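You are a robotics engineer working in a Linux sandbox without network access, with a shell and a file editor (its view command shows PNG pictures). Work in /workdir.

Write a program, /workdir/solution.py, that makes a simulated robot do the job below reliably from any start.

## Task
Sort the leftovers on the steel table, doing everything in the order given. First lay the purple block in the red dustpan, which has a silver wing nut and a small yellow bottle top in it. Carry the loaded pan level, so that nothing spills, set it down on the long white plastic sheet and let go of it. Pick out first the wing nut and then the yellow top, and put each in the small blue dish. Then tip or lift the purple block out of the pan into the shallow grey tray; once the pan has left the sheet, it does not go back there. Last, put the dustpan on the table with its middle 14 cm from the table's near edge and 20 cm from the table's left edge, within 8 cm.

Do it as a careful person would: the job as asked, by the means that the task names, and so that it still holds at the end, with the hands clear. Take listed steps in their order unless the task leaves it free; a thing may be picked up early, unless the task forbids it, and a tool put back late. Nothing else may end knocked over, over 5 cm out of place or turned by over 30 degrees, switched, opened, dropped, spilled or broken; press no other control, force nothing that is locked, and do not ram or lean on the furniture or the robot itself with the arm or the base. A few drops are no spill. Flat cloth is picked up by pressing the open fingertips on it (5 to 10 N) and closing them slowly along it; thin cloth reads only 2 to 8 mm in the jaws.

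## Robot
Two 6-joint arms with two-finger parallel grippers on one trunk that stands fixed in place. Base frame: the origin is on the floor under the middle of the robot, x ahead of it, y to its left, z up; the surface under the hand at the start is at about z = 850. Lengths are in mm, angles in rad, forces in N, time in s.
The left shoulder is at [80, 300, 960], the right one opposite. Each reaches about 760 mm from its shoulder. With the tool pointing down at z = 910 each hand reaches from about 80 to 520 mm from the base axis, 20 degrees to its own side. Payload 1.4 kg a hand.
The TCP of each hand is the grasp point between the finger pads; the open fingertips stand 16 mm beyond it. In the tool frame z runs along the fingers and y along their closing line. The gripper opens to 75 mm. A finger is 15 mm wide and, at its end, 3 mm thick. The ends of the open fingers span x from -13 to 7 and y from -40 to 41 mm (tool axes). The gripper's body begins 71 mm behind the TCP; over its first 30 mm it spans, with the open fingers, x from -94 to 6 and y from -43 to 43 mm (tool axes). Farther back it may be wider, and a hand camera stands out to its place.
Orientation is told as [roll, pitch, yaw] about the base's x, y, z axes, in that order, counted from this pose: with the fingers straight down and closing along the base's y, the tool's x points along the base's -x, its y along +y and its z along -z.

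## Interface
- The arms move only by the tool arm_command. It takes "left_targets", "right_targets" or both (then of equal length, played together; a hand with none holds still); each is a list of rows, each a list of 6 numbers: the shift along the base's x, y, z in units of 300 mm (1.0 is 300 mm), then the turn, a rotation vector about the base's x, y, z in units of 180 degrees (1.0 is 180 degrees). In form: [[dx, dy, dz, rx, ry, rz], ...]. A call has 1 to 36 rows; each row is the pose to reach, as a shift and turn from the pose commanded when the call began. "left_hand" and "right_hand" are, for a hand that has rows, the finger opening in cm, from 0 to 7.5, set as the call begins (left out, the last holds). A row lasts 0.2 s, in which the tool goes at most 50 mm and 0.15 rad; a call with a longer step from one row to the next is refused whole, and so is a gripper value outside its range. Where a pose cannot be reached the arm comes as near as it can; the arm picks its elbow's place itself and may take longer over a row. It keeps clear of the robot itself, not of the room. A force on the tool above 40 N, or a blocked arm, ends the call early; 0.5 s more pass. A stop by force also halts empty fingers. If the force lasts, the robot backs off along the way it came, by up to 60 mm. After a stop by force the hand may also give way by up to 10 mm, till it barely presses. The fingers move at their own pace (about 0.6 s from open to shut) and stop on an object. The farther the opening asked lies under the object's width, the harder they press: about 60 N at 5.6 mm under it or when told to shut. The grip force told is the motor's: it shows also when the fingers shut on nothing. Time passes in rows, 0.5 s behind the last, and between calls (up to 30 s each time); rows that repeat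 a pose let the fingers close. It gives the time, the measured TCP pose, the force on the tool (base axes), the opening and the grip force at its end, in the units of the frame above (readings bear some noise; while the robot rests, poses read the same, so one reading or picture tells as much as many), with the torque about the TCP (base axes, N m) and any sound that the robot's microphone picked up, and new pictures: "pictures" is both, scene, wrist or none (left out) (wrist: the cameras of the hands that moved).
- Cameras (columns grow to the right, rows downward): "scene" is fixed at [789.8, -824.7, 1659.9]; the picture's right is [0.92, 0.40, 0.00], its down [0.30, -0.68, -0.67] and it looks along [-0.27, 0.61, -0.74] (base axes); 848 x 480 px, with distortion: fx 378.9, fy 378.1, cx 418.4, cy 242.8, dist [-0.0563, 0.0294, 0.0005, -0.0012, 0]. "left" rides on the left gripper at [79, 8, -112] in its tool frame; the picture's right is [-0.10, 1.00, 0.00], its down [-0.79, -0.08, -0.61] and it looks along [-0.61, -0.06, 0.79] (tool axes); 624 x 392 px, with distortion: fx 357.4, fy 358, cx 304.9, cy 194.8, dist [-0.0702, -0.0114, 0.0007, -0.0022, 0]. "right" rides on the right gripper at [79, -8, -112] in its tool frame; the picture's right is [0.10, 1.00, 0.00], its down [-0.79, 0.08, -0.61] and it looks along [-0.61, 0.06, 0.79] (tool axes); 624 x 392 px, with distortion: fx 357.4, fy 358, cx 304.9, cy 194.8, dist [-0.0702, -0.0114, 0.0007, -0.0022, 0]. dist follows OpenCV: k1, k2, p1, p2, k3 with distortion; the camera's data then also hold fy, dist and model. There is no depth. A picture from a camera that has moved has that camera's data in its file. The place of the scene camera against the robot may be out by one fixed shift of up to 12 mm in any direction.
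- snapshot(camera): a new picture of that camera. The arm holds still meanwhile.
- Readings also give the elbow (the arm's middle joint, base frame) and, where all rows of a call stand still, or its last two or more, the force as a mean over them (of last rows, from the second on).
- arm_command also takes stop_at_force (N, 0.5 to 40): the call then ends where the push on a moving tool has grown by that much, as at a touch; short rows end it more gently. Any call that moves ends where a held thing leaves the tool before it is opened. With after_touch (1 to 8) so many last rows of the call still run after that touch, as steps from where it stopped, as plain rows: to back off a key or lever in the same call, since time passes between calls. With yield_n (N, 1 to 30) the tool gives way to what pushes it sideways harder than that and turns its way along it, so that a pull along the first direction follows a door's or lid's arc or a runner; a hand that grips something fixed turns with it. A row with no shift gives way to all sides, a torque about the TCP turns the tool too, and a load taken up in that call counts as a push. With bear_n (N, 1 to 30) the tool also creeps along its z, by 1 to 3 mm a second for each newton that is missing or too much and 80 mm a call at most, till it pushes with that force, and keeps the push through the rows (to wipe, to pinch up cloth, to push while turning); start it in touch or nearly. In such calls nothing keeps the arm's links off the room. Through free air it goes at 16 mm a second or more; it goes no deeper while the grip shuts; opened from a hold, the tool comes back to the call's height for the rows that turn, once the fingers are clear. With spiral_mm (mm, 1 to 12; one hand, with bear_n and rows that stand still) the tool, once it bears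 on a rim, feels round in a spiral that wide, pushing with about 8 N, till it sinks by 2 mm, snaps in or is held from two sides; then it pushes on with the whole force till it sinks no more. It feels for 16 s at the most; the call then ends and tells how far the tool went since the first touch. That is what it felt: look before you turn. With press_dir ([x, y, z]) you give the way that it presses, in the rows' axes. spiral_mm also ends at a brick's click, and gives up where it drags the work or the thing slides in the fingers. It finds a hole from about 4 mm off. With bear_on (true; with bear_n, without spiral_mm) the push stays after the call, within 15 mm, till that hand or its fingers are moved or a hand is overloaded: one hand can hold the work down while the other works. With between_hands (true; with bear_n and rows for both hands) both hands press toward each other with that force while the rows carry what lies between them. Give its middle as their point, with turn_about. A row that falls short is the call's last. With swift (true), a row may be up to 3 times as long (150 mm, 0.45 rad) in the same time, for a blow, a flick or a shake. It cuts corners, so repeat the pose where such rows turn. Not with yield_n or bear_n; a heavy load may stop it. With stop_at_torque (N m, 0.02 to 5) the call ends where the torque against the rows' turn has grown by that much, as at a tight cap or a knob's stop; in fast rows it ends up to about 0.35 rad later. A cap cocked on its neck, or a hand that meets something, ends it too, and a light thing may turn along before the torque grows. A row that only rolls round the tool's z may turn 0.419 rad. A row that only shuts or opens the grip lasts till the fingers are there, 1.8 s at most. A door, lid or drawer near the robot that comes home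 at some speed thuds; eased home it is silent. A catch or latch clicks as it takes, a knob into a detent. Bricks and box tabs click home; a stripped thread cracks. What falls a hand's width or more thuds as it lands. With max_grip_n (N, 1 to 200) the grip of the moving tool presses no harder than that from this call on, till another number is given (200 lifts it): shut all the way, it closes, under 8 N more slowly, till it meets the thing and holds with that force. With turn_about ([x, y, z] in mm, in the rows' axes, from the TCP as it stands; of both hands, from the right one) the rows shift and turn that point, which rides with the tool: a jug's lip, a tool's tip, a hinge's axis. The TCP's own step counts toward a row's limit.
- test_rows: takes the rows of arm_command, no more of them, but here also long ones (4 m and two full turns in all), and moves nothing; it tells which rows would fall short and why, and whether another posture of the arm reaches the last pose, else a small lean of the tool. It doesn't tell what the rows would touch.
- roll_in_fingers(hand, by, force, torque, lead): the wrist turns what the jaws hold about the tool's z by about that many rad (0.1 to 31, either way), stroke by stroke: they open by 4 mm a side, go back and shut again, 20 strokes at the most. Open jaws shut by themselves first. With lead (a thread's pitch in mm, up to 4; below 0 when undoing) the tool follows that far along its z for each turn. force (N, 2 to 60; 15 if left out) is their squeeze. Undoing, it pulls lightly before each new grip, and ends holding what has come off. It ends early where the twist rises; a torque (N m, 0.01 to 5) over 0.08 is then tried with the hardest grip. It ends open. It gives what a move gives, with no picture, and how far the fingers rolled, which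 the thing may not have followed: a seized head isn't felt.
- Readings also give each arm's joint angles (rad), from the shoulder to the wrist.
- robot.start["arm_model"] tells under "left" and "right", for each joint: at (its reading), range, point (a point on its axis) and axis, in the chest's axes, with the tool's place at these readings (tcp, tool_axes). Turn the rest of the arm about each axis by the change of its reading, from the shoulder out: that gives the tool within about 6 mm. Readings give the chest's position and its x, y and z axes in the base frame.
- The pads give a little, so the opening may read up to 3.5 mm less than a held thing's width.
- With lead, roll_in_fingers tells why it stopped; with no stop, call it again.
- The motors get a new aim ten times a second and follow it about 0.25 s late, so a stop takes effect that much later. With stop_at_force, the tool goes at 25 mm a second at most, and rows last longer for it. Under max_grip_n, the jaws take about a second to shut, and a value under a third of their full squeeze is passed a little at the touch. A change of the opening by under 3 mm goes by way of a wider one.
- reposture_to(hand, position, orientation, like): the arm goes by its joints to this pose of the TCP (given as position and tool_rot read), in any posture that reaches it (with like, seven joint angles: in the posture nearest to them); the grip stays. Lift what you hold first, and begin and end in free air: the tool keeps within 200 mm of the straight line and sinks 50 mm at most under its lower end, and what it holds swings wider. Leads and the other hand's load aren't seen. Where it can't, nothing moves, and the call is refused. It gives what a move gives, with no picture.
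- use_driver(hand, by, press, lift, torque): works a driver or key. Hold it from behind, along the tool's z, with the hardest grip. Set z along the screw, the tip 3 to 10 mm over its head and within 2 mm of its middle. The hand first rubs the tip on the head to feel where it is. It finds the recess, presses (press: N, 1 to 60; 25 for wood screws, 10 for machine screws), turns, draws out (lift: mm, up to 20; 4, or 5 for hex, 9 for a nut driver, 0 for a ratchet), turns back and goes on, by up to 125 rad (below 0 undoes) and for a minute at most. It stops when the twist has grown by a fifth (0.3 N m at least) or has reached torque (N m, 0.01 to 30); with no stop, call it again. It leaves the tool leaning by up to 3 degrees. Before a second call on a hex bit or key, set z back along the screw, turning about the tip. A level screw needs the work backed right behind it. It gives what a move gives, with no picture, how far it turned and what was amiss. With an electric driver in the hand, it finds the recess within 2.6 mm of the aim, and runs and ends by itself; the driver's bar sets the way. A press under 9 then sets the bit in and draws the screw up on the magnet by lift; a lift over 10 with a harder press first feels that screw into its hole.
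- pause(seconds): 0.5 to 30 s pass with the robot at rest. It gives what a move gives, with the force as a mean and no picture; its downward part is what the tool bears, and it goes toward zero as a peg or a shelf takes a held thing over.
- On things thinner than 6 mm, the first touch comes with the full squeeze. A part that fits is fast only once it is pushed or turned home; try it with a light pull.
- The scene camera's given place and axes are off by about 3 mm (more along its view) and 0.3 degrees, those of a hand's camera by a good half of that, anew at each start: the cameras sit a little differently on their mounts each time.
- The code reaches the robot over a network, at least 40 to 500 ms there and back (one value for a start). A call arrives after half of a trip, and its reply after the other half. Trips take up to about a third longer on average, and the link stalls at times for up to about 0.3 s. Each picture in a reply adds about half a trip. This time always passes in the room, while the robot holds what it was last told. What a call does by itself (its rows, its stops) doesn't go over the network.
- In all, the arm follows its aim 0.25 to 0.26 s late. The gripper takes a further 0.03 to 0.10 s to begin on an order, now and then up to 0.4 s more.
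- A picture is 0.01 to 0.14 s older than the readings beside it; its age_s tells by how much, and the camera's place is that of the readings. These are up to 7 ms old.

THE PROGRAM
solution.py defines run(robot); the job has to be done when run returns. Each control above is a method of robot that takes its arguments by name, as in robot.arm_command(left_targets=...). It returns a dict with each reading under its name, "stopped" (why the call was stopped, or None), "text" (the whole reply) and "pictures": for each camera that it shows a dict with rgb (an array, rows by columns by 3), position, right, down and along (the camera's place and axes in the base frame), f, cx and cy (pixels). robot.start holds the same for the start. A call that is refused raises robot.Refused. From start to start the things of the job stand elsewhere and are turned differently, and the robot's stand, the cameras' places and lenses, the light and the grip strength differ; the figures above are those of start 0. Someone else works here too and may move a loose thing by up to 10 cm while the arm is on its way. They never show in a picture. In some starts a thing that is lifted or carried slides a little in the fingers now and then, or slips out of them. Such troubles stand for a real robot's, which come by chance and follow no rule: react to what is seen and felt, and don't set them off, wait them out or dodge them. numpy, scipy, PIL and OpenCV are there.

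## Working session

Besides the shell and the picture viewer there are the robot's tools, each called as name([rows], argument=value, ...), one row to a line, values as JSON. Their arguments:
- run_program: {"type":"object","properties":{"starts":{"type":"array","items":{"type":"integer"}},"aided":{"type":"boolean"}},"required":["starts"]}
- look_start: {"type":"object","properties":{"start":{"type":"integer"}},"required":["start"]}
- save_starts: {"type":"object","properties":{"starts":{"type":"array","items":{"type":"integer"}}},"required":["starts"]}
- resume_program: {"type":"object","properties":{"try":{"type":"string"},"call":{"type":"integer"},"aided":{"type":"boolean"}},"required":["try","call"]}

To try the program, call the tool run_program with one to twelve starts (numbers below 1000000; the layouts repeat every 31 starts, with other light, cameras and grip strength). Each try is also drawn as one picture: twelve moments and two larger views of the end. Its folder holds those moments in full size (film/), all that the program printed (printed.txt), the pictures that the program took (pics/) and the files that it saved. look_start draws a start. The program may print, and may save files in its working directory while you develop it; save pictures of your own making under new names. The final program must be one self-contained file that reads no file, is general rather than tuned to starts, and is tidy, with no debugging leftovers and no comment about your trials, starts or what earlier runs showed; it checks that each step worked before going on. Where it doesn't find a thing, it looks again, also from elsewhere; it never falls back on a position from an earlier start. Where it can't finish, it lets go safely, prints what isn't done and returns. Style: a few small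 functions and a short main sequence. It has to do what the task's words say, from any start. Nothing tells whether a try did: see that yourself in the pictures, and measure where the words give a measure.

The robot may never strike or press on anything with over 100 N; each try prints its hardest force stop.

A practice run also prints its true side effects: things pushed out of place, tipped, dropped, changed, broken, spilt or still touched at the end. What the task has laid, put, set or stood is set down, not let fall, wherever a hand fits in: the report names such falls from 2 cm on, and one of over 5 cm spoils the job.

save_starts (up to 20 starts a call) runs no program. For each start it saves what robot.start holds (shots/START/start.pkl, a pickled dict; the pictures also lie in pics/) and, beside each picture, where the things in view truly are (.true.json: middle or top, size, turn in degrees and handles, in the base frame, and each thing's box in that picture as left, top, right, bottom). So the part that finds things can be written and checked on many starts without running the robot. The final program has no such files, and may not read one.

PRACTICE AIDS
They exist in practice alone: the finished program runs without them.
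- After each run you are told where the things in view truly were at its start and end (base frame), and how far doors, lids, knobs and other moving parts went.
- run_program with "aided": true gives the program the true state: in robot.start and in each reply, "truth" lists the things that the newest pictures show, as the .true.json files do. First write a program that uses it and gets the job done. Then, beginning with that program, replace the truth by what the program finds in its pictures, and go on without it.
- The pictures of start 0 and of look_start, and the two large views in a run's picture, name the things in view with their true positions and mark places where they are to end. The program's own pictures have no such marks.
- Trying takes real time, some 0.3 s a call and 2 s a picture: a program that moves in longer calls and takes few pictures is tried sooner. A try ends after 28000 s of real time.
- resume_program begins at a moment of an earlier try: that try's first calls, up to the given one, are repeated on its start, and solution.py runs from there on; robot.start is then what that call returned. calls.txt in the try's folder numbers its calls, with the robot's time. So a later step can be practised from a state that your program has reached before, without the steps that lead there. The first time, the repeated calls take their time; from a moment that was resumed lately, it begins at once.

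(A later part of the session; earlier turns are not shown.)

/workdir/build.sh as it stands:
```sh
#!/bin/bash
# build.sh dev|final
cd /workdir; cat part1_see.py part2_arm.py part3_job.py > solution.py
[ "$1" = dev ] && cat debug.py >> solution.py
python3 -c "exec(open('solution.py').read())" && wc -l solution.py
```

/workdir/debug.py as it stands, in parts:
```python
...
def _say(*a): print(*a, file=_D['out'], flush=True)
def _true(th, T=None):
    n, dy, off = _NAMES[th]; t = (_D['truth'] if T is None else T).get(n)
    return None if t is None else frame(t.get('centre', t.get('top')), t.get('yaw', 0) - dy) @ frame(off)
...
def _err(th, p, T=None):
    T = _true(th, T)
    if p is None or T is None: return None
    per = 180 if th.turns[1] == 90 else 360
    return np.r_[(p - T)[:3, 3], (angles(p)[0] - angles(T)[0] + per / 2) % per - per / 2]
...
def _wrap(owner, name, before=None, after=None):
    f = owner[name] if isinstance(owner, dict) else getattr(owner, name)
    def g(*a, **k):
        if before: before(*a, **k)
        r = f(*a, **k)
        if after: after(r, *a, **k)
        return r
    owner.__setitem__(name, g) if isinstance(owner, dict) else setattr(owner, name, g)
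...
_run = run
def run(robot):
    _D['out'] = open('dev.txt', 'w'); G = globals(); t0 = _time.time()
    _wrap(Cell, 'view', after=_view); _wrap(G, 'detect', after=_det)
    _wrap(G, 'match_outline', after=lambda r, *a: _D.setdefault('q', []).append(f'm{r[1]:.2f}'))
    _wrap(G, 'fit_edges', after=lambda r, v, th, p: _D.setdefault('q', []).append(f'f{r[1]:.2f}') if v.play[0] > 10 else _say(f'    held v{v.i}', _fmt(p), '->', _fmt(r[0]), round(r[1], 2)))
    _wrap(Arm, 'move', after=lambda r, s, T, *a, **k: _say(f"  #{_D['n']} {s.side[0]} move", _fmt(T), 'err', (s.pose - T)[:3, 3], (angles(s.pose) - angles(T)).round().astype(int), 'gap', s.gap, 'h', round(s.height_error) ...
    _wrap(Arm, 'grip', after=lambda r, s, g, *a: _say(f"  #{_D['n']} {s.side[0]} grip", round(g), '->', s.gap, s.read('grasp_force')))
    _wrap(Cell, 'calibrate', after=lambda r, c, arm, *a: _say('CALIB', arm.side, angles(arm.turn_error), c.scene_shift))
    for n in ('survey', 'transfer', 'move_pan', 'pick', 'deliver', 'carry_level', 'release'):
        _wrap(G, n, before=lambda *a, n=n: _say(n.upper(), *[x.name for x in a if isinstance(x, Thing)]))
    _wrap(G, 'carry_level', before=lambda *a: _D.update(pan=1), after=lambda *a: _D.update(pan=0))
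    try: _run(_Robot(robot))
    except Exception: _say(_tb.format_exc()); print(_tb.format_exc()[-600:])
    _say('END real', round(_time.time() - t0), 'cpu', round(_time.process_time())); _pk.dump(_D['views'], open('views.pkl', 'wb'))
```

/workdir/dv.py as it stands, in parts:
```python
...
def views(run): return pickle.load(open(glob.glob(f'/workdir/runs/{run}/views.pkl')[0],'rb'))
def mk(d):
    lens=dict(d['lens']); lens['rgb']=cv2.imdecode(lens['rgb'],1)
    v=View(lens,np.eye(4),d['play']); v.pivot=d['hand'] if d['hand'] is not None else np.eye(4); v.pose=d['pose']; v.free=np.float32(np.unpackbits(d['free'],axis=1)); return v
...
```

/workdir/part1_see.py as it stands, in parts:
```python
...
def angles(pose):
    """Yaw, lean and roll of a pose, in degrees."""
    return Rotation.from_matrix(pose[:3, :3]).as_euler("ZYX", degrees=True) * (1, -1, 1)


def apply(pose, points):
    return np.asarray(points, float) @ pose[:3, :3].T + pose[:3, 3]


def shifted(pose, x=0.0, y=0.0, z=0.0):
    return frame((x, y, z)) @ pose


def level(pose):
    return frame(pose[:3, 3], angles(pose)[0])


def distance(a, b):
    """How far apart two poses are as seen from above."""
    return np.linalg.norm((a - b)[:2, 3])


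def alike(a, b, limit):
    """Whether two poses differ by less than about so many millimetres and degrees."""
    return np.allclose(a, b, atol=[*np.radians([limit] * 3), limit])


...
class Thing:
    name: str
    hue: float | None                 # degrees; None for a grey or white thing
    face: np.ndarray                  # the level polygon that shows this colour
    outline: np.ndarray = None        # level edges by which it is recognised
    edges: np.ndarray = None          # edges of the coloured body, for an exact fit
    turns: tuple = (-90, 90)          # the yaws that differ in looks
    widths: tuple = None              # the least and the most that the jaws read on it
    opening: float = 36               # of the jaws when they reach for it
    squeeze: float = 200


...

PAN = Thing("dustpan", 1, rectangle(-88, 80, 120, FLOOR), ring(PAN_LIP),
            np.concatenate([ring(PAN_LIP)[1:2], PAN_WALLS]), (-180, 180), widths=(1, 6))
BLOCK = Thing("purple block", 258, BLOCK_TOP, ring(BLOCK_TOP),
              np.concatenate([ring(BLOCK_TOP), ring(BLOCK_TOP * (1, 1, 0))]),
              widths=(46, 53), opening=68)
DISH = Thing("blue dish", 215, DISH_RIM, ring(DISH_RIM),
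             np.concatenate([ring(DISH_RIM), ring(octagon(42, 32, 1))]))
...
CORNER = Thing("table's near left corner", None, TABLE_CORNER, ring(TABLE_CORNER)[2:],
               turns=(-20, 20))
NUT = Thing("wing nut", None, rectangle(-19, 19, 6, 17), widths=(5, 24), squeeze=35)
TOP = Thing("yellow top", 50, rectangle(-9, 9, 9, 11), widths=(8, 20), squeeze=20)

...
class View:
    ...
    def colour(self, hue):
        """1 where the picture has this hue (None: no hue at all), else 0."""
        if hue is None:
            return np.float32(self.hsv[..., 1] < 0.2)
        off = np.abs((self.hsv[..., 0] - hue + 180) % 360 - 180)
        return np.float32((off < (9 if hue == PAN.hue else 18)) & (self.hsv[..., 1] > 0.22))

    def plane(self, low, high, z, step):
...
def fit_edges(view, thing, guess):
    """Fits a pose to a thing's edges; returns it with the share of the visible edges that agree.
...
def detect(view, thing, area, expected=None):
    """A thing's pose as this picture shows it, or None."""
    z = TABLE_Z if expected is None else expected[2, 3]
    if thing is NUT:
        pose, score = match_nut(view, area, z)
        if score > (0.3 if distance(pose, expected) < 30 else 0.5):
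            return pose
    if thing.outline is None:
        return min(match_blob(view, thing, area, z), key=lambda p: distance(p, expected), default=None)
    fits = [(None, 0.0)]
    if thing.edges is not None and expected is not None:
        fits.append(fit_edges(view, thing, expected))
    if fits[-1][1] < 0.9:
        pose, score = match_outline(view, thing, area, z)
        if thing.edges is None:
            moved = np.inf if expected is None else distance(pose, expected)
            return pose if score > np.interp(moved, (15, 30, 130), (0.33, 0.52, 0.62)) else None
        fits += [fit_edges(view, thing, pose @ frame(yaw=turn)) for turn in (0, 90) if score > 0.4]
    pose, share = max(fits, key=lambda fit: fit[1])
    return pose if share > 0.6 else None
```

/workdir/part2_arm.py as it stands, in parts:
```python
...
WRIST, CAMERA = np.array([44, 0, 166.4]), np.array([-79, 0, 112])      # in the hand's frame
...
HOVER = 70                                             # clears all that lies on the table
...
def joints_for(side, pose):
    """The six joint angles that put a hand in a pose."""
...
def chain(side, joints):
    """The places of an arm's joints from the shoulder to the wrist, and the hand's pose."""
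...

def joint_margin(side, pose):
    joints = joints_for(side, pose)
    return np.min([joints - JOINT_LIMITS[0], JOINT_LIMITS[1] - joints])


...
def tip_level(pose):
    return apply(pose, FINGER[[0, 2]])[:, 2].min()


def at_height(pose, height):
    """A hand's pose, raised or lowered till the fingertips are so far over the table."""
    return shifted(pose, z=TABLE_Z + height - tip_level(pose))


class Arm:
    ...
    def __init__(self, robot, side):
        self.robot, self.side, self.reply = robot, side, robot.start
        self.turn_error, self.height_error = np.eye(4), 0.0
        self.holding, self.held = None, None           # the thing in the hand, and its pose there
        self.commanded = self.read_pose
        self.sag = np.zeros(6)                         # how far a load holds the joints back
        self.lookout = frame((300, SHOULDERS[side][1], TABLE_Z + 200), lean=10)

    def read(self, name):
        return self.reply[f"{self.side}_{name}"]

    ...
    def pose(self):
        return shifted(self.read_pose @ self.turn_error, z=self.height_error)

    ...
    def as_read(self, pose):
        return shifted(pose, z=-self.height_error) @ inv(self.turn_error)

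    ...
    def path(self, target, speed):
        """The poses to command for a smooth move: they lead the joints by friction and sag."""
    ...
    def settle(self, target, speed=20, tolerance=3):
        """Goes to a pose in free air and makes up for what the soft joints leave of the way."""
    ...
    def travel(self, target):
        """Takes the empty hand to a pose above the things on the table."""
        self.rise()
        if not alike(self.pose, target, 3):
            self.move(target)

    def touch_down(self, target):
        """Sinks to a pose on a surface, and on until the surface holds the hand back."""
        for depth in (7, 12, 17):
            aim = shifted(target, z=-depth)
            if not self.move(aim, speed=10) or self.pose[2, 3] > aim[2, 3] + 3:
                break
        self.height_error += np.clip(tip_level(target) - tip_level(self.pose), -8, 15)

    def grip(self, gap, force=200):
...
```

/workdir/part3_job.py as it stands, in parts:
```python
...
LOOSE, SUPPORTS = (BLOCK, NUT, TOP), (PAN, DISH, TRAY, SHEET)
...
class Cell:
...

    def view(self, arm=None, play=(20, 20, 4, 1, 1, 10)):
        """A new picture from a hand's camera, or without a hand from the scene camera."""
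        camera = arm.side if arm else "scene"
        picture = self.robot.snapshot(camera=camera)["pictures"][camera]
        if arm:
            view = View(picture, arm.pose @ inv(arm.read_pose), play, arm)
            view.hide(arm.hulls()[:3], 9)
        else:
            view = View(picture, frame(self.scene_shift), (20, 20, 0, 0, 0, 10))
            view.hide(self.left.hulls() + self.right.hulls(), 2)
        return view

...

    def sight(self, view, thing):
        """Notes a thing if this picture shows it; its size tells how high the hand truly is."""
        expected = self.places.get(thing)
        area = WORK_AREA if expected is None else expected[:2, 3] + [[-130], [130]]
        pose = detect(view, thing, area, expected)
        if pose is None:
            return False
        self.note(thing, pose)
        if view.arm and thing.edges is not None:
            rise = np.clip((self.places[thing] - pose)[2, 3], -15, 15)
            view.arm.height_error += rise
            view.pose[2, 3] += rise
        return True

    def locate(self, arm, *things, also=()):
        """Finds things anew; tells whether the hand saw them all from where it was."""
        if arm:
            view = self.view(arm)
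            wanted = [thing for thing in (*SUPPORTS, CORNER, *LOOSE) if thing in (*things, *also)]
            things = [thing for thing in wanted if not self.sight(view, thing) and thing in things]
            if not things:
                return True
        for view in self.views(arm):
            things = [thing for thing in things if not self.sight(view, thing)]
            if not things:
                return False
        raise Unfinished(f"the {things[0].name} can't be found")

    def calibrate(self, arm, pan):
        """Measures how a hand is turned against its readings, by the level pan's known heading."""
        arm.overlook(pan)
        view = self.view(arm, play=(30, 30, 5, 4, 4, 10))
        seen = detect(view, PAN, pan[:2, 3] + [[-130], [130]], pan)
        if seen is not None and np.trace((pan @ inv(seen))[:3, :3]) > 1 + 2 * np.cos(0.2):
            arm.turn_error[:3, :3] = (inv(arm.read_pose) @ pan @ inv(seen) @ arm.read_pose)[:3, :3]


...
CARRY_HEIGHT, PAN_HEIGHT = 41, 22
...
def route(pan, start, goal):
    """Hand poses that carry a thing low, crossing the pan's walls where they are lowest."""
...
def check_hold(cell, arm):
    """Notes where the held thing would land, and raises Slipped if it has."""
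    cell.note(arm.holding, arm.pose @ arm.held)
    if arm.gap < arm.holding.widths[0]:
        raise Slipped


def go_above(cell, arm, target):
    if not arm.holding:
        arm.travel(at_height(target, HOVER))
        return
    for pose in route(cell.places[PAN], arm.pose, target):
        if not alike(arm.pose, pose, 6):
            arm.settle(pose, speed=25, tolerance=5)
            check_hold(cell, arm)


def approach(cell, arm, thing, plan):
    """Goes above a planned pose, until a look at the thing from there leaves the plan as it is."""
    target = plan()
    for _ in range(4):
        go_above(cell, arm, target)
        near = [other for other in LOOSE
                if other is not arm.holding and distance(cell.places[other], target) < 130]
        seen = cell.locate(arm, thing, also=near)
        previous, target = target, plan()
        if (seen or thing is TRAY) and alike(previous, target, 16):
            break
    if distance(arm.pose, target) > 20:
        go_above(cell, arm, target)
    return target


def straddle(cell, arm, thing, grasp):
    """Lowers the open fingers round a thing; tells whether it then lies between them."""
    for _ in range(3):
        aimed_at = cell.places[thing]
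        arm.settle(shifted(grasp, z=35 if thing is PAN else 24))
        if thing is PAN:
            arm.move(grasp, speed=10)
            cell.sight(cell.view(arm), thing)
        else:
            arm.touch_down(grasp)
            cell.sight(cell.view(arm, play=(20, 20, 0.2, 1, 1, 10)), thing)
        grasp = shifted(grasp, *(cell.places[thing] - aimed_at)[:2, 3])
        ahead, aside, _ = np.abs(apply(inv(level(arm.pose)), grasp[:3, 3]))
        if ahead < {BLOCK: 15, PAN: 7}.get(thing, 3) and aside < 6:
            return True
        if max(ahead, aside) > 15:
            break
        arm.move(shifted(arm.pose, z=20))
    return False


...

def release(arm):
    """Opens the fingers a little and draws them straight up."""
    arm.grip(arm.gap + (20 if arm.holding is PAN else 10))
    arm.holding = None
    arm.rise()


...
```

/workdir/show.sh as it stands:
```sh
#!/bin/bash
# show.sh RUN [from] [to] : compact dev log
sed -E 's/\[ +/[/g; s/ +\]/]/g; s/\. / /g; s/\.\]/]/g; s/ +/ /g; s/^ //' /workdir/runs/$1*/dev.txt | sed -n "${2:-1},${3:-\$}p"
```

View /tmp/b.png

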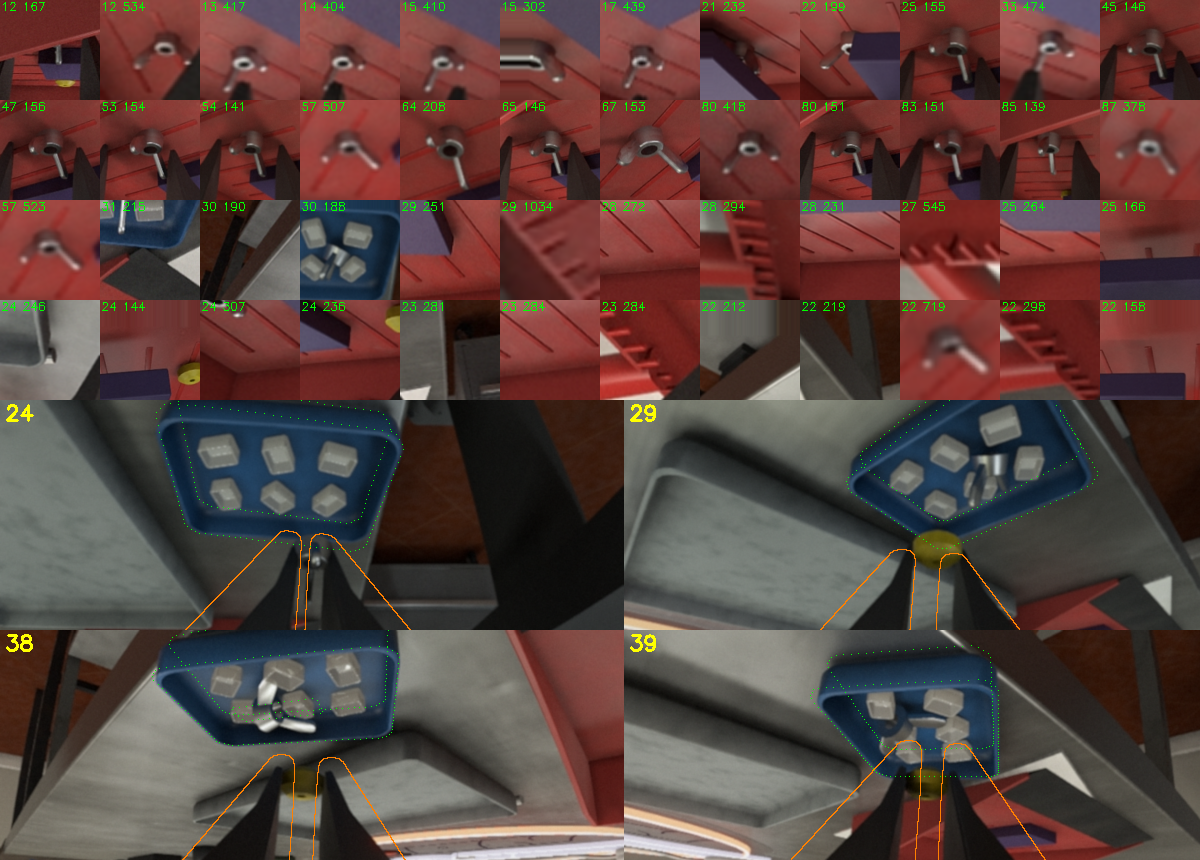

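```bash
cd /workdir && python3 - <<'E'
s=open('part1_see.py').read()
s=s.replace("(0.3 if distance(pose, expected) < 30 else 0.5)","(0.27 if distance(pose, expected) < 30 else 0.43)")
open('part1_see.py','w').write(s)
s=open('part2_arm.py').read()
s=s.replace('''def joint_margin(''','''def skewed(side, pose, offsets):
    """A hand's pose, turned about its TCP as these offsets of the joints would turn it."""
    turned = chain(side, joints_for(side, pose) + offsets)[1]
    return shifted(turned, *(pose - turned)[:3, 3])


def joint_margin(''')
s=s.replace("self.turn_error, self.height_error = np.eye(4), 0.0","self.joint_error, self.height_error = np.zeros(6), 0.0")
s=s.replace("shifted(self.read_pose @ self.turn_error, z=self.height_error)","shifted(skewed(self.side, self.read_pose, self.joint_error), z=self.height_error)")
s=s.replace("shifted(pose, z=-self.height_error) @ inv(self.turn_error)","skewed(self.side, shifted(pose, z=-self.height_error), -self.joint_error)")
open('part2_arm.py','w').write(s)
s=open('part3_job.py').read()
s=s.replace('''            arm.turn_error[:3, :3] = (inv(arm.read_pose) @ pan @ inv(seen) @ arm.read_pose)[:3, :3]
''','''            read, true = arm.read_pose, pan @ inv(seen) @ arm.read_pose
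            true = shifted(true, *(apply(read, WRIST) - apply(true, WRIST)))
            arm.joint_error = joints_for(arm.side, true) - joints_for(arm.side, read)
''')
s=s.replace("(20, 20, 4, 1, 1, 10)","(20, 20, 4, 1.5, 1.5, 10)").replace("(20, 20, 0.2, 1, 1, 10)","(20, 20, 0.5, 1.5, 1.5, 10)")
a=s.index('def go_above('); b=s.index('def approach(')
s=s[:a]+'''def go_above(cell, arm, target, slack=6):
    """Goes above a pose, and as far behind it as the hand's camera needs to see what is there."""
    back = angles(target)[1] + (0 if arm.holding else 15)
    above = shifted(target, *-back * level(target)[:2, 0])
    if arm.holding:
        above[0, 3] = max(above[0, 3], cell.places[CORNER][0, 3] + 40)    # stays over the table
    above = at_height(above, CARRY_HEIGHT if arm.holding else HOVER)
    if alike(arm.pose, above, slack):
        return
    if not arm.holding:
        arm.travel(above)
        return
    for pose in route(cell.places[PAN], arm.pose, above):
        if not alike(arm.pose, pose, 6):
            arm.settle(pose, speed=25, tolerance=5)
            check_hold(cell, arm)


'''+s[b:]
s=s.replace('''    if distance(arm.pose, target) > 20:
        go_above(cell, arm, target)
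    return target''','''    go_above(cell, arm, target, slack=25)
    return target''')
s=s.replace('''        release(arm)
        left_at =''','''        release(arm)
        go_above(cell, arm, arm.pose)
        left_at =''')
open('part3_job.py','w').write(s)
s=open('debug.py').read()
s=s.replace("angles(arm.turn_error)","np.degrees(arm.joint_error)")
s=s.replace("    try: _run(","""    def _rel(r, c, arm, cont):
        a, b = _true(arm.holding), _true(cont)
        if a is not None and b is not None: _say('REL', arm.holding.name[-5:], (inv(b) @ a)[:3, 3].round().astype(int), 'believed', (inv(c.places[cont]) @ arm.pose @ arm.held)[:3, 3].round().astype(int))
    _wrap(G, 'deliver', after=_rel)
    try: _run(""")
open('debug.py','w').write(s)
E
cat > summ.sh <<'E'
#!/bin/bash
# summ.sh PREFIX : one short summary per run
for d in /workdir/runs/$1*; do r=$(basename $d); t=$(sed -E 's/\[ +/[/g; s/ +\]/]/g; s/ +/ /g; s/^ //' $d/dev.txt)
echo "$r picks:" $(echo "$t" | grep ^PICK | cut -c6-6 | tr -d '\n') "views" $(echo "$t" | grep -o 'see v[0-9]*' | tail -n 1 | cut -c6-) "stops" $(echo "$t" | grep -c STOPPED) $(echo "$t" | grep -E '^(REL|CAP|Trace)' | sed 's/REL //; s/ believed /~/' | cut -c1-60 | tr '\n' ' '); done
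E
chmod +x summ.sh; ./build.sh dev; python3 mock.py 6 0.2; ./summ.sh 016; ./show.sh 016_start9 | cut -c1-100 | sed -n '/TRANSFER wing/,/DELIVER/p' | grep -v "e block\|low top"
```

```text
1036 solution.py
0 ok 162; 1 ok 163; 2 ok 156; 3 ok 183; 4 ok 150; 5 ok 170; 016_start10 picks: pdwypd views 46 stops 0 RELEASE RELEASE RELEASE RELEASE RELEASE RELEASE
016_start11 picks: pddw views 42 stops 0 RELEASE RELEASE
016_start12 picks: pdwypd views 51 stops 0 RELEASE RELEASE RELEASE RELEASE RELEASE RELEASE
016_start6 picks: pppppp views 25 stops 0
016_start8 picks: pdwypd views 47 stops 0 RELEASE RELEASE RELEASE RELEASE RELEASE RELEASE
016_start9 picks: pdwwypd views 58 stops 0 RELEASE RELEASE RELEASE RELEASE RELEASE RELEASE
TRANSFER wing nut blue dish
PICK wing nut blue dish
#70 r grip 36 -> 35.7 0.0
#71 r move [561 -92 937][53 30 0] err [-0.6 0.4 1.9] [0 0 0] gap 35.7 h 16
see v23 r ing nut [569 -73 858][93 0 0] err [18.2 12.3 1 3]
#73 r move [566 -77 899][53 30 0] err [-0.4 -0.3 2.1] [0 0 0] gap 35.7 h 25
TRUE purple ac [535 -19 863 180 0] 856.0
TRUE dustpan [593 -21 885 179 0] 853.0
TRUE wing nut [555 -81 866 90 0] 857.0
TRUE yellow bo [556 39 862 89 0] 857.0
#74 r move [566 -77 868][53 30 0] err [4.2 2.9 28.2] [0 2 -1] gap 36.0 h 25
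see v24 r ing nut None err None
#76 r move [570 -74 909][53 32 -1] err [-1 -0.8 -4.5] [0 -1 0] gap 35.7 h 17
#77 r move [566 -77 899][53 30 0] err [1.5 -0 3.4] [0 1 -1] gap 35.7 h 17
TRUE purple ac [539 -15 863 180 0] 856.0
TRUE dustpan [598 -17 885 180 0] 853.0
TRUE wing nut [560 -77 866 90 0] 857.0
TRUE yellow bo [560 43 862 89 0] 857.0
#78 r move [566 -77 868][53 30 0] err [4 2.8 20.4] [0 2 0] gap 36.0 h 17
see v25 r ing nut [568 -78 858][93 0 0] err [7.7 -0.7 1 3]
#80 r move [570 -74 901][53 32 0] err [-1 -0.9 -5.7] [0 -1 0] gap 35.7 h 9
#81 r move [564 -82 899][53 30 0] err [-1.4 -0.7 -4.8] [0 0 0] gap 35.7 h 9
#82 r move [564 -82 899][53 30 0] err [0.3 0.5 1.4] [0 0 0] gap 35.7 h 9
#83 r move [564 -82 868][53 30 0] err [1.8 0.7 13.1] [0 1 0] gap 36.0 h 9
see v26 r ing nut [564 -89 858][90 0 0] err [3.7 -11.7 1 0]
#85 r move [566 -82 895][53 31 0] err [0.9 0.9 2] [0 0 0] gap 35.7 h 2
PICK wing nut blue dish
#86 r move [567 -81 937][53 31 0] err [-0.2 -0.4 -3.7] [0 1 -1] gap 35.7 h 2
#87 r grip 36 -> 35.7 0.0
#88 r move [562 -95 937][70 35 0] err [-1 0 0.2] [1 1 -1] gap 35.7 h 2
see v27 r ing nut [568 -84 858][90 0 0] err [8.2 -7.2 1 0]
#90 r move [565 -90 899][60 35 0] err [-0.6 -0.9 -3.5] [0 0 0] gap 35.7 h -1
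#91 r move [565 -90 868][60 35 0] err [0.1 -0.5 4.4] [0 0 0] gap 36.0 h -1
see v28 r ing nut [562 -86 858][90 0 0] err [1.7 -9.2 1 0]
#93 r move [565 -90 895][60 35 0] err [-1.6 -0.2 -4] [0 0 1] gap 35.7 h 2
#94 r move [559 -92 899][60 35 0] err [1.2 0.3 -3.4] [0 0 0] gap 35.7 h 2
#95 r move [559 -92 868][60 35 0] err [0.5 0.6 6.7] [0 1 0] gap 35.7 h 2
see v29 r ing nut [562 -87 858][93 0 0] err [2.2 -9.7 1 3]
TRUE wing nut [562 -73 868 55 5] 856.0
#97 r grip 0 -> 11.2 32.4
DELIVER blue dish
```

```bash
cd /workdir && sed -i "s/\^(REL|CAP/^(REL |CAP/" summ.sh; for r in 8 9 10 12; do ./show.sh 016_start$r | sed -n '/TRANSFER wing/,/TRANSFER purple block grey/p;/see v2[0-3] r \(dustpan\|e block\)/p' | grep "r e block\|r dustpan" | uniq | cut -c5-100; echo; done; python3 dv.py 016_start9 22 23
```

```text
v21 r dustpan [521 -100 855][-1 -1 -1] err [1 6.4 1.5 0.1] f0.99
v21 r e block [500 -92 850][-2 0 -2] err [10.9 12.5 -6.9 -1.1] f0.96
v22 r e block [494 -83 850][1 2 -1] err [5.4 21.6 -6.6 1.9] f0.76 m0.68 f0.76 f0.57
v27 r e block None err None f0.00 m0.09

v22 r dustpan [555 -30 856][-1 0 0] err [3.5 -6.4 3.2 0.1] f0.96
v22 r e block [545 -19 849][3 -1 -1] err [14.4 3.1 -8 3.4] f0.79 m0.88 f0.74 f0.35
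v23 r e block [539 13 849][0 0 -2] err [8.2 34.8 -7.8 -0.4] f0.98
v27 r e block [550 -1 861][0 0 0] err [10 14.2 4 -0.2] f0.66 m0.90 f0.66 f0.40
v33 r e block [549 -28 858][2 0 1] err [9.4 -12.7 0.6 0.9] f0.00 m0.42 f1.00 f0.00
v35 r e block [553 -25 859][0 0 -1] err [12.8 -10.1 2.3 -1.5] f0.86 m0.39

v20 r dustpan [555 -97 856][-1 -1 -1] err [-1.2 -2.9 3.3 -0.6] f0.99
v20 r e block [535 -83 850][2 0 -1] err [8.5 5.1 -7.3 1.7] f0.85 m1.05 f0.81 f0.36
v21 r e block [530 -73 863][0 0 0] err [4 15.1 6.3 0.3] f0.64 m0.86 f0.64 f0.00
v26 r e block None err None f0.00 m0.07
v27 r e block [524 -87 857][0 0 1] err [-2 0.3 0.3 0.1] f1.00

v22 r dustpan [586 -148 855][-1 0 -1] err [3.6 0.2 2 0.4] f0.97
v22 r e block [565 -147 853][-1 0 -1] err [10.1 1.8 -3.9 -0.1] f0.91
v23 r e block [562 -150 860][0 0 -2] err [7.3 -0.7 3.5 0.7] f0.84 m0.98 f0.84 f0.00
v29 r e block [560 -151 856][0 0 1] err [5.4 -1.6 -0.7 1.3] f1.00
```

View /tmp/a.png

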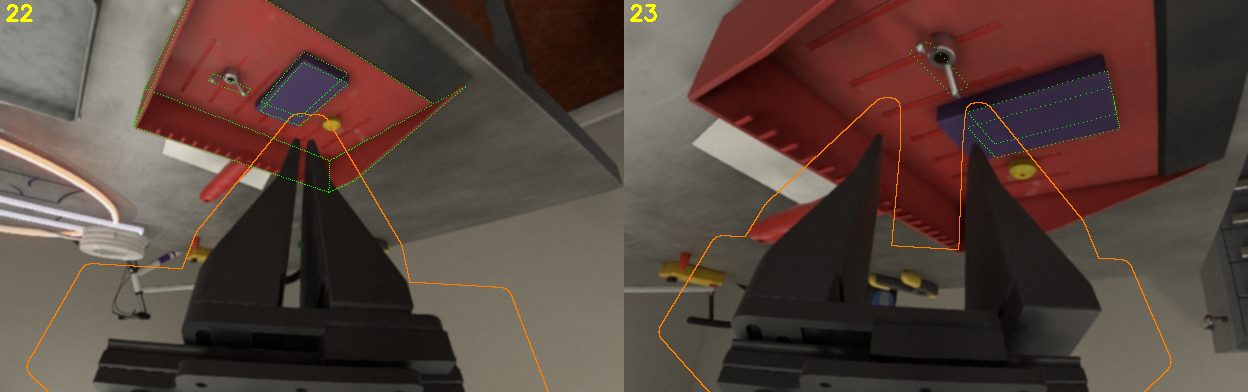

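```bash
cd /workdir && cat > /tmp/c.py <<'E'
import sys; sys.path.insert(0,'/workdir')
from dv import *
for run,i,a,b in(('016_start9',22,(337,52),(324,72)),('016_start9',22,(272,66),(290,82))):
    v=mk(views(run)[i]); u=np.linspace(a,b,12)[None]
    print(' '.join(f"{h:.0f}/{s*100:.0f}/{x*100:.0f}" for h,s,x in v.hsv[u[0,:,1].astype(int),u[0,:,0].astype(int)]))
E
python3 /tmp/c.py
```

```text
1/59/48 1/58/48 1/57/48 1/58/46 1/58/43 1/59/38 356/55/32 329/49/18 280/45/16 273/45/17 266/42/23 255/40/34
0/53/49 359/54/49 359/55/49 360/57/46 0/56/44 355/51/36 342/50/27 285/44/18 269/42/24 256/39/35 254/41/36 254/41/37
```

```bash
cd /workdir && python3 - <<'E'
s=open('part1_see.py').read()
s=s.replace("    hue: float | None                 # degrees; None for a grey or white thing","    hue: tuple | None                 # from, to (degrees); None for a grey or white thing")
s=s.replace('"dustpan", 1,','"dustpan", (-8, 10),').replace('"purple block", 258,','"purple block", (238, 302),').replace('"blue dish", 215,','"blue dish", (197, 233),').replace('"yellow top", 50,','"yellow top", (32, 68),')
s=s.replace('''        off = np.abs((self.hsv[..., 0] - hue + 180) % 360 - 180)
        return np.float32((off < (9 if hue == PAN.hue else 18)) & (self.hsv[..., 1] > 0.22))
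''','''        within = (self.hsv[..., 0] - hue[0]) % 360 < hue[1] - hue[0]
        return np.float32(within & (self.hsv[..., 1] > 0.22))
''')
s=s.replace("widths=(5, 24), squeeze=35)","widths=(5, 41), opening=44, squeeze=35)")
open('part1_see.py','w').write(s)
s=open('part2_arm.py').read()
s=s.replace('''        self.height_error += np.clip(tip_level(target) - tip_level(self.pose), -8, 15)
''','''        self.correct_height(tip_level(target) - tip_level(self.pose))

    def correct_height(self, rise):
        """Takes the hand to be higher than was thought, as far as is plausible; tells how far."""
        rise = np.clip(self.height_error + rise, -13, 13) - self.height_error
        self.height_error += rise
        return rise
''')
open('part2_arm.py','w').write(s)
s=open('part3_job.py').read()
s=s.replace('''    def sight(self, view, thing):
        """Notes a thing if this picture shows it; its size tells how high the hand truly is."""''','''    def sight(self, view, thing, gauge=True):
        """Notes a thing if this picture shows it; its size may gauge how high the hand truly is."""''')
s=s.replace('''        if view.arm and thing.edges is not None:
            rise = np.clip((self.places[thing] - pose)[2, 3], -15, 15)
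            view.arm.height_error += rise
            view.pose[2, 3] += rise
''','''        if gauge and view.arm and thing.edges is not None:
            view.pose[2, 3] += view.arm.correct_height((self.places[thing] - pose)[2, 3])
''')
s=s.replace('''            wanted = [thing for thing in (*SUPPORTS, CORNER, *LOOSE) if thing in (*things, *also)]
            things = [thing for thing in wanted if not self.sight(view, thing) and thing in things]
''','''            things = [thing for thing in things if not self.sight(view, thing)]
            for other in also:
                self.sight(view, other, gauge=False)
''')
s=s.replace('''        near = [other for other in LOOSE
                if other is not arm.holding and distance(cell.places[other], target) < 130]''','''        near = [other for other in LOOSE
                if other not in (thing, arm.holding) and distance(cell.places[other], target) < 130]''')
open('part3_job.py','w').write(s)
E
./build.sh dev; python3 mock.py 4 0.2; cat > /tmp/r.py <<'E'
import sys; sys.path.insert(0,'/workdir')
from dv import *; from dv import _err
for run,I in(('016_start9',(22,23,27,33,35)),('016_start8',(21,22)),('016_start10',(20,21))):
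  for i in I:
    d=views(run)[i]; v=mk(d)
    for (n,a,p),P in zip(d['det'],d['poses']):
        if n==BLOCK.name: v.pose=P; q=detect(v,BLOCK,*a); print(i,_err(BLOCK,p,d['truth']),_err(BLOCK,q,d['truth']),round(fit_edges(v,BLOCK,q)[1],2))
E
python3 /tmp/r.py
```

```text
1041 solution.py
0 ok 153; 1 ok 163; 2 ok 151; 3 ok 199; 22 [14.4  3.1 -8.   3.4] [ 6.3 -4.1 -1.6 -0.1] 1.0
23 [ 8.2 34.8 -7.8 -0.4] [ 7.9 -3.7 13.7 -0.3] 1.0
27 [10.  14.2  4.  -0.2] [ 9.7 -1.5  4.  -0.4] 1.0
33 [  9.4 -12.7   0.6   0.9] [ 11.7 -13.1  -0.7   0.4] 1.0
35 [ 12.8 -10.1   2.3  -1.5] [  6.5 -10.2   6.1  -1. ] 1.0
21 [10.9 12.5 -6.9 -1.1] [ 6.1  9.4 -3.  -0.5] 1.0
22 [ 5.4 21.6 -6.6  1.9] [ 4.9  8.3 -7.3  2.2] 1.0
20 [ 8.5  5.1 -7.3  1.7] [ 2.8 -0.7 -2.1 -0.4] 1.0
21 [ 4.  15.1  6.3  0.3] [ 3.8 -1.4  6.2 -0.2] 1.0
```

```bash
cd /workdir && python3 - <<'E'
s=open('part3_job.py').read()
s=s.replace('''    def sight(self, view, thing, gauge=True):
        """Notes a thing if this picture shows it; its size may gauge how high the hand truly is."""''','''    def sight(self, view, thing):
        """Notes a thing if this picture shows it; its size tells how high the hand truly is."""''')
s=s.replace("if gauge and view.arm","if view.arm")
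s=s.replace('''            things = [thing for thing in things if not self.sight(view, thing)]
            for other in also:
                self.sight(view, other, gauge=False)
''','''            wanted = [thing for thing in (*SUPPORTS, *LOOSE, CORNER) if thing in (*things, *also)]
            things = [thing for thing in wanted if not self.sight(view, thing) and thing in things]
''')
s=s.replace("if other not in (thing, arm.holding) and distance","if other is not arm.holding and distance")
open('part3_job.py','w').write(s)
E
./build.sh dev; python3 mock.py 3 0.2
```

```text
1040 solution.py
0 ok 162; 1 ok 172; 2 ok 156; 
```

run_program(starts=[6,11,14,17,19,26], aided=true)

```text
start 6: the program ran to its end; ended at 351 s after 189 calls; force stops 0; side effects: none; picture: runs/017_start6/film.png
truly, at the start (base frame, mm): purple acrylic block middle [487.0, 294.0, 856.0], turned 86.0 degrees; dustpan middle [648.0, 100.0, 882.0], turned 180.0 degrees; white acrylic offcut middle [600.0, -135.0, 851.0], turned 90.0 degrees; wing nut middle [610.0, 40.0, 863.0], turned 90.0 degrees; dish for end caps top [441.0, -383.0, 854.0], turned 48.0 degrees; yellow bottle top middle [610.0, 160.0, 859.0], turned 90.0 degrees; tray for cut strokes top [620.0, -430.0, 853.0], turned -180.0 degrees; bare back strip of the steel table top [545.0, -550.0, 850.0], turned 90.0 degrees; silicone end cap middle [447.0, -357.0, 857.0], turned 126.0 degrees; silicone end cap middle [431.0, -375.0, 857.0], turned 65.0 degrees; silicone end cap middle [415.0, -393.0, 857.0], turned 153.0 degrees; silicone end cap middle [466.0, -375.0, 857.0], turned -168.0 degrees; silicone end cap middle [450.0, -392.0, 857.0], turned 91.0 degrees; silicone end cap middle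 [434.0, -410.0, 857.0], turned 63.0 degrees; length of soft neon flex middle [736.0, -461.0, 855.0]
truly, at the end (base frame, mm): purple acrylic block middle [629.0, -434.0, 860.0], turned -1.0 degrees; dustpan middle [570.0, 227.0, 882.0], turned 180.0 degrees; white acrylic offcut middle [600.0, -135.0, 851.0], turned 90.0 degrees; wing nut middle [433.0, -402.0, 866.0], turned -36.0 degrees; dish for end caps top [439.0, -384.0, 854.0], turned 48.0 degrees; yellow bottle top middle [450.0, -373.0, 859.0], turned 8.0 degrees; tray for cut strokes top [620.0, -430.0, 853.0], turned -180.0 degrees; bare back strip of the steel table top [545.0, -550.0, 850.0], turned 90.0 degrees; silicone end cap middle [413.0, -393.0, 857.0], turned 154.0 degrees; silicone end cap middle [428.0, -376.0, 857.0], turned 64.0 degrees; silicone end cap middle [446.0, -358.0, 857.0], turned 126.0 degrees; silicone end cap middle [431.0, -412.0, 857.0], turned 64.0 degrees; silicone end cap middle [449.0, -392.0, 857.0], turned 90.0 degrees; silicone end cap middle [468.0, -375.0, 857.0], turned -165.0 degrees

start 11: the program ran to its end; ended at 389 s after 210 calls; force stops 0; side effects: none; picture: runs/017_start11/film.png
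truly, at the start (base frame, mm): purple acrylic block middle [583.0, 300.0, 856.0], turned -96.0 degrees; dustpan middle [648.0, 100.0, 882.0], turned 180.0 degrees; white acrylic offcut middle [550.0, -150.0, 851.0], turned 91.0 degrees; wing nut middle [610.0, 40.0, 863.0], turned 90.0 degrees; dish for end caps top [437.0, -360.0, 854.0], turned 9.0 degrees; yellow bottle top middle [610.0, 160.0, 859.0], turned 90.0 degrees; tray for cut strokes top [620.0, -430.0, 853.0], turned -180.0 degrees; bare back strip of the steel table top [545.0, -550.0, 850.0], turned 90.0 degrees; silicone end cap middle [410.0, -351.0, 857.0], turned 114.0 degrees; silicone end cap middle [434.0, -347.0, 857.0], turned 26.0 degrees; silicone end cap middle [458.0, -343.0, 857.0], turned 87.0 degrees; silicone end cap middle [414.0, -377.0, 857.0], turned 25.0 degrees; silicone end cap middle [438.0, -373.0, 857.0], turned 52.0 degrees; silicone end cap middle [462.0, -369.0, 857.0], turned 154.0 degrees; length of soft neon flex middle [736.0, -461.0, 855.0]
truly, at the end (base frame, mm): purple acrylic block middle [608.0, -436.0, 860.0], turned -180.0 degrees; dustpan middle [580.0, 222.0, 882.0], turned -180.0 degrees; white acrylic offcut middle [550.0, -150.0, 851.0], turned 91.0 degrees; wing nut middle [428.0, -351.0, 861.0], turned 82.0 degrees; dish for end caps top [437.0, -361.0, 854.0], turned 9.0 degrees; yellow bottle top middle [447.0, -359.0, 859.0], turned 98.0 degrees; tray for cut strokes top [620.0, -431.0, 853.0], turned -180.0 degrees; bare back strip of the steel table top [545.0, -550.0, 850.0], turned 90.0 degrees; silicone end cap middle [408.0, -351.0, 857.0], turned 114.0 degrees; silicone end cap middle [414.0, -377.0, 857.0], turned 25.0 degrees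; silicone end cap middle [435.0, -346.0, 857.0], turned 24.0 degrees; silicone end cap middle [440.0, -374.0, 857.0], turned 51.0 degrees; silicone end cap middle [457.0, -343.0, 857.0], turned 87.0 degrees; silicone end cap middle [464.0, -372.0, 857.0], turned 157.0 degrees

start 14: the program ran to its end; ended at 290 s after 165 calls; force stops 0; side effects: none; picture: runs/017_start14/film.png
truly, at the start (base frame, mm): purple acrylic block middle [455.0, 343.0, 856.0], turned -59.0 degrees; dustpan middle [598.0, 150.0, 882.0], turned 180.0 degrees; white acrylic offcut middle [550.0, -85.0, 851.0], turned 90.0 degrees; wing nut middle [560.0, 90.0, 863.0], turned 90.0 degrees; dish for end caps top [403.0, -261.0, 854.0], turned 12.0 degrees; yellow bottle top middle [560.0, 210.0, 859.0], turned 90.0 degrees; tray for cut strokes top [570.0, -380.0, 853.0], turned -180.0 degrees; bare back strip of the steel table top [495.0, -500.0, 850.0], turned 90.0 degrees; silicone end cap middle [381.0, -279.0, 857.0], turned 28.0 degrees; silicone end cap middle [405.0, -274.0, 857.0], turned 55.0 degrees; silicone end cap middle [428.0, -269.0, 857.0], turned 156.0 degrees; silicone end cap middle [376.0, -254.0, 857.0], turned 117.0 degrees; silicone end cap middle [399.0, -248.0, 857.0], turned 29.0 degrees; silicone end cap middle [423.0, -243.0, 857.0], turned 90.0 degrees; length of soft neon flex middle [686.0, -411.0, 855.0]
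truly, at the end (base frame, mm): purple acrylic block middle [572.0, -393.0, 860.0], turned 1.0 degrees; dustpan middle [528.0, 270.0, 882.0], turned -179.0 degrees; white acrylic offcut middle [550.0, -85.0, 851.0], turned 90.0 degrees; wing nut middle [389.0, -261.0, 864.0], turned 102.0 degrees; dish for end caps top [403.0, -261.0, 854.0], turned 12.0 degrees; yellow bottle top middle [416.0, -259.0, 859.0], turned 66.0 degrees; tray for cut strokes top [570.0, -380.0, 853.0], turned -180.0 degrees; bare back strip of the steel table top [495.0, -500.0, 850.0], turned 90.0 degrees; silicone end cap middle [381.0, -279.0, 857.0], turned 28.0 degrees; silicone end cap middle [376.0, -254.0, 857.0], turned 117.0 degrees; silicone end cap middle [405.0, -274.0, 857.0], turned 55.0 degrees; silicone end cap middle [399.0, -248.0, 857.0], turned 29.0 degrees; silicone end cap middle [428.0, -269.0, 857.0], turned 156.0 degrees; silicone end cap middle [423.0, -243.0, 857.0], turned 90.0 degrees; length of soft neon flex middle [686.0, -411.0, 855.0]

start 17: the program ran to its end; ended at 374 s after 198 calls; force stops 0; side effects: cap dish was pushed out of place; picture: runs/017_start17/film.png
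truly, at the start (base frame, mm): purple acrylic block middle [498.0, 402.0, 856.0], turned 126.0 degrees; dustpan middle [548.0, 200.0, 882.0], turned 180.0 degrees; white acrylic offcut middle [500.0, -35.0, 851.0], turned 90.0 degrees; wing nut middle [510.0, 140.0, 863.0], turned 90.0 degrees; dish for end caps top [361.0, -233.0, 854.0], turned -83.0 degrees; yellow bottle top middle [510.0, 260.0, 859.0], turned 90.0 degrees; tray for cut strokes top [446.0, -458.0, 853.0], turned 78.0 degrees; bare back strip of the steel table top [445.0, -450.0, 850.0], turned 90.0 degrees; silicone end cap middle [377.0, -254.0, 857.0], turned -5.0 degrees; silicone end cap middle [351.0, -257.0, 857.0], turned 61.0 degrees; silicone end cap middle [374.0, -230.0, 857.0], turned -66.0 degrees; silicone end cap middle [348.0, -234.0, 857.0], turned -40.0 degrees; silicone end cap middle [371.0, -207.0, 857.0], turned 22.0 degrees; silicone end cap middle [345.0, -210.0, 857.0], turned -68.0 degrees; length of soft neon flex middle [636.0, -361.0, 855.0]; solder reel middle [648.0, -656.0, 866.0], turned -80.0 degrees
truly, at the end (base frame, mm): purple acrylic block middle [458.0, -460.0, 860.0], turned -175.0 degrees; dustpan middle [530.0, -225.0, 894.0], turned -176.0 degrees; white acrylic offcut middle [500.0, -35.0, 851.0], turned 90.0 degrees; wing nut middle [352.0, -294.0, 862.0], turned -32.0 degrees; dish for end caps top [351.0, -290.0, 854.0], turned -97.0 degrees; yellow bottle top middle [346.0, -303.0, 859.0], turned -28.0 degrees; tray for cut strokes top [446.0, -459.0, 853.0], turned 78.0 degrees; bare back strip of the steel table top [445.0, -450.0, 850.0], turned 90.0 degrees; silicone end cap middle [335.0, -312.0, 857.0], turned 45.0 degrees; silicone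 end cap middle [338.0, -287.0, 857.0], turned -55.0 degrees; silicone end cap middle [341.0, -263.0, 857.0], turned -82.0 degrees; silicone end cap middle [361.0, -314.0, 857.0], turned -20.0 degrees; silicone end cap middle [364.0, -302.0, 857.0], turned -99.0 degrees; silicone end cap middle [367.0, -266.0, 857.0], turned 8.0 degrees; length of soft neon flex middle [636.0, -361.0, 855.0]
Stopped: row 15 steps farther than a row can; nothing moved. Not done: put the pan in its place.

start 19: the program ran to its end; ended at 370 s after 220 calls; force stops 0; side effects: none; picture: runs/017_start19/film.png
truly, at the start (base frame, mm): purple acrylic block middle [567.0, 345.0, 856.0], turned 104.0 degrees; dustpan middle [648.0, 150.0, 882.0], turned 180.0 degrees; white acrylic offcut middle [600.0, -85.0, 851.0], turned 90.0 degrees; wing nut middle [610.0, 90.0, 863.0], turned 90.0 degrees; dish for end caps top [463.0, -309.0, 854.0], turned -90.0 degrees; yellow bottle top middle [610.0, 210.0, 859.0], turned 90.0 degrees; tray for cut strokes top [620.0, -380.0, 853.0], turned -180.0 degrees; bare back strip of the steel table top [545.0, -500.0, 850.0], turned 90.0 degrees; silicone end cap middle [450.0, -308.0, 857.0], turned -47.0 degrees; silicone end cap middle [450.0, -284.0, 857.0], turned -74.0 degrees; silicone end cap middle [450.0, -332.0, 857.0], turned 55.0 degrees; silicone end cap middle [476.0, -308.0, 857.0], turned -73.0 degrees; silicone end cap middle [476.0, -284.0, 857.0], turned 15.0 degrees; silicone end cap middle [476.0, -332.0, 857.0], turned -12.0 degrees; length of soft neon flex middle [736.0, -411.0, 855.0]
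truly, at the end (base frame, mm): purple acrylic block middle [602.0, -392.0, 860.0], turned -180.0 degrees; dustpan middle [580.0, 273.0, 882.0], turned 179.0 degrees; white acrylic offcut middle [600.0, -85.0, 851.0], turned 90.0 degrees; wing nut middle [468.0, -297.0, 864.0], turned 6.0 degrees; dish for end caps top [463.0, -309.0, 854.0], turned -90.0 degrees; yellow bottle top middle [462.0, -319.0, 859.0], turned 180.0 degrees; tray for cut strokes top [620.0, -380.0, 853.0], turned 180.0 degrees; bare back strip of the steel table top [545.0, -500.0, 850.0], turned 90.0 degrees; silicone end cap middle [450.0, -308.0, 857.0], turned -47.0 degrees; silicone end cap middle [450.0, -284.0, 857.0], turned -74.0 degrees; silicone end cap middle [450.0, -332.0, 857.0], turned 55.0 degrees; silicone end cap middle [476.0, -308.0, 857.0], turned -73.0 degrees; silicone end cap middle [476.0, -284.0, 857.0], turned 15.0 degrees; silicone end cap middle [476.0, -332.0, 857.0], turned -12.0 degrees

start 26: the program ran to its end; ended at 319 s after 205 calls; force stops 0; side effects: none; picture: runs/017_start26/film.png
truly, at the start (base frame, mm): purple acrylic block middle [534.0, 322.0, 856.0], turned 16.0 degrees; dustpan middle [648.0, 150.0, 882.0], turned 180.0 degrees; white acrylic offcut middle [600.0, -85.0, 851.0], turned 90.0 degrees; wing nut middle [610.0, 90.0, 863.0], turned 90.0 degrees; dish for end caps top [448.0, -326.0, 854.0], turned 154.0 degrees; yellow bottle top middle [610.0, 210.0, 859.0], turned 90.0 degrees; tray for cut strokes top [620.0, -380.0, 853.0], turned -180.0 degrees; bare back strip of the steel table top [545.0, -500.0, 850.0], turned 90.0 degrees; silicone end cap middle [433.0, -304.0, 857.0], turned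 -61.0 degrees; silicone end cap middle [422.0, -328.0, 857.0], turned -128.0 degrees; silicone end cap middle [455.0, -315.0, 857.0], turned -163.0 degrees; silicone end cap middle [443.0, -338.0, 857.0], turned 171.0 degrees; silicone end cap middle [476.0, -325.0, 857.0], turned 170.0 degrees; silicone end cap middle [465.0, -349.0, 857.0], turned -101.0 degrees; length of soft neon flex middle [736.0, -411.0, 855.0]
truly, at the end (base frame, mm): purple acrylic block middle [631.0, -390.0, 860.0], turned -3.0 degrees; dustpan middle [578.0, 275.0, 882.0], turned 178.0 degrees; white acrylic offcut middle [600.0, -85.0, 851.0], turned 90.0 degrees; wing nut middle [439.0, -316.0, 864.0], turned 29.0 degrees; dish for end caps top [449.0, -325.0, 854.0], turned 154.0 degrees; yellow bottle top middle [451.0, -324.0, 866.0], turned 23.0 degrees; tray for cut strokes top [622.0, -383.0, 853.0], turned -180.0 degrees; bare back strip of the steel table top [545.0, -500.0, 850.0], turned 90.0 degrees; silicone end cap middle [423.0, -327.0, 857.0], turned -128.0 degrees; silicone end cap middle [434.0, -304.0, 857.0], turned -61.0 degrees; silicone end cap middle [445.0, -338.0, 857.0], turned 171.0 degrees; silicone end cap middle [456.0, -314.0, 857.0], turned -164.0 degrees; silicone end cap middle [466.0, -348.0, 857.0], turned -101.0 degrees; silicone end cap middle [478.0, -325.0, 857.0], turned 170.0 degrees
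```

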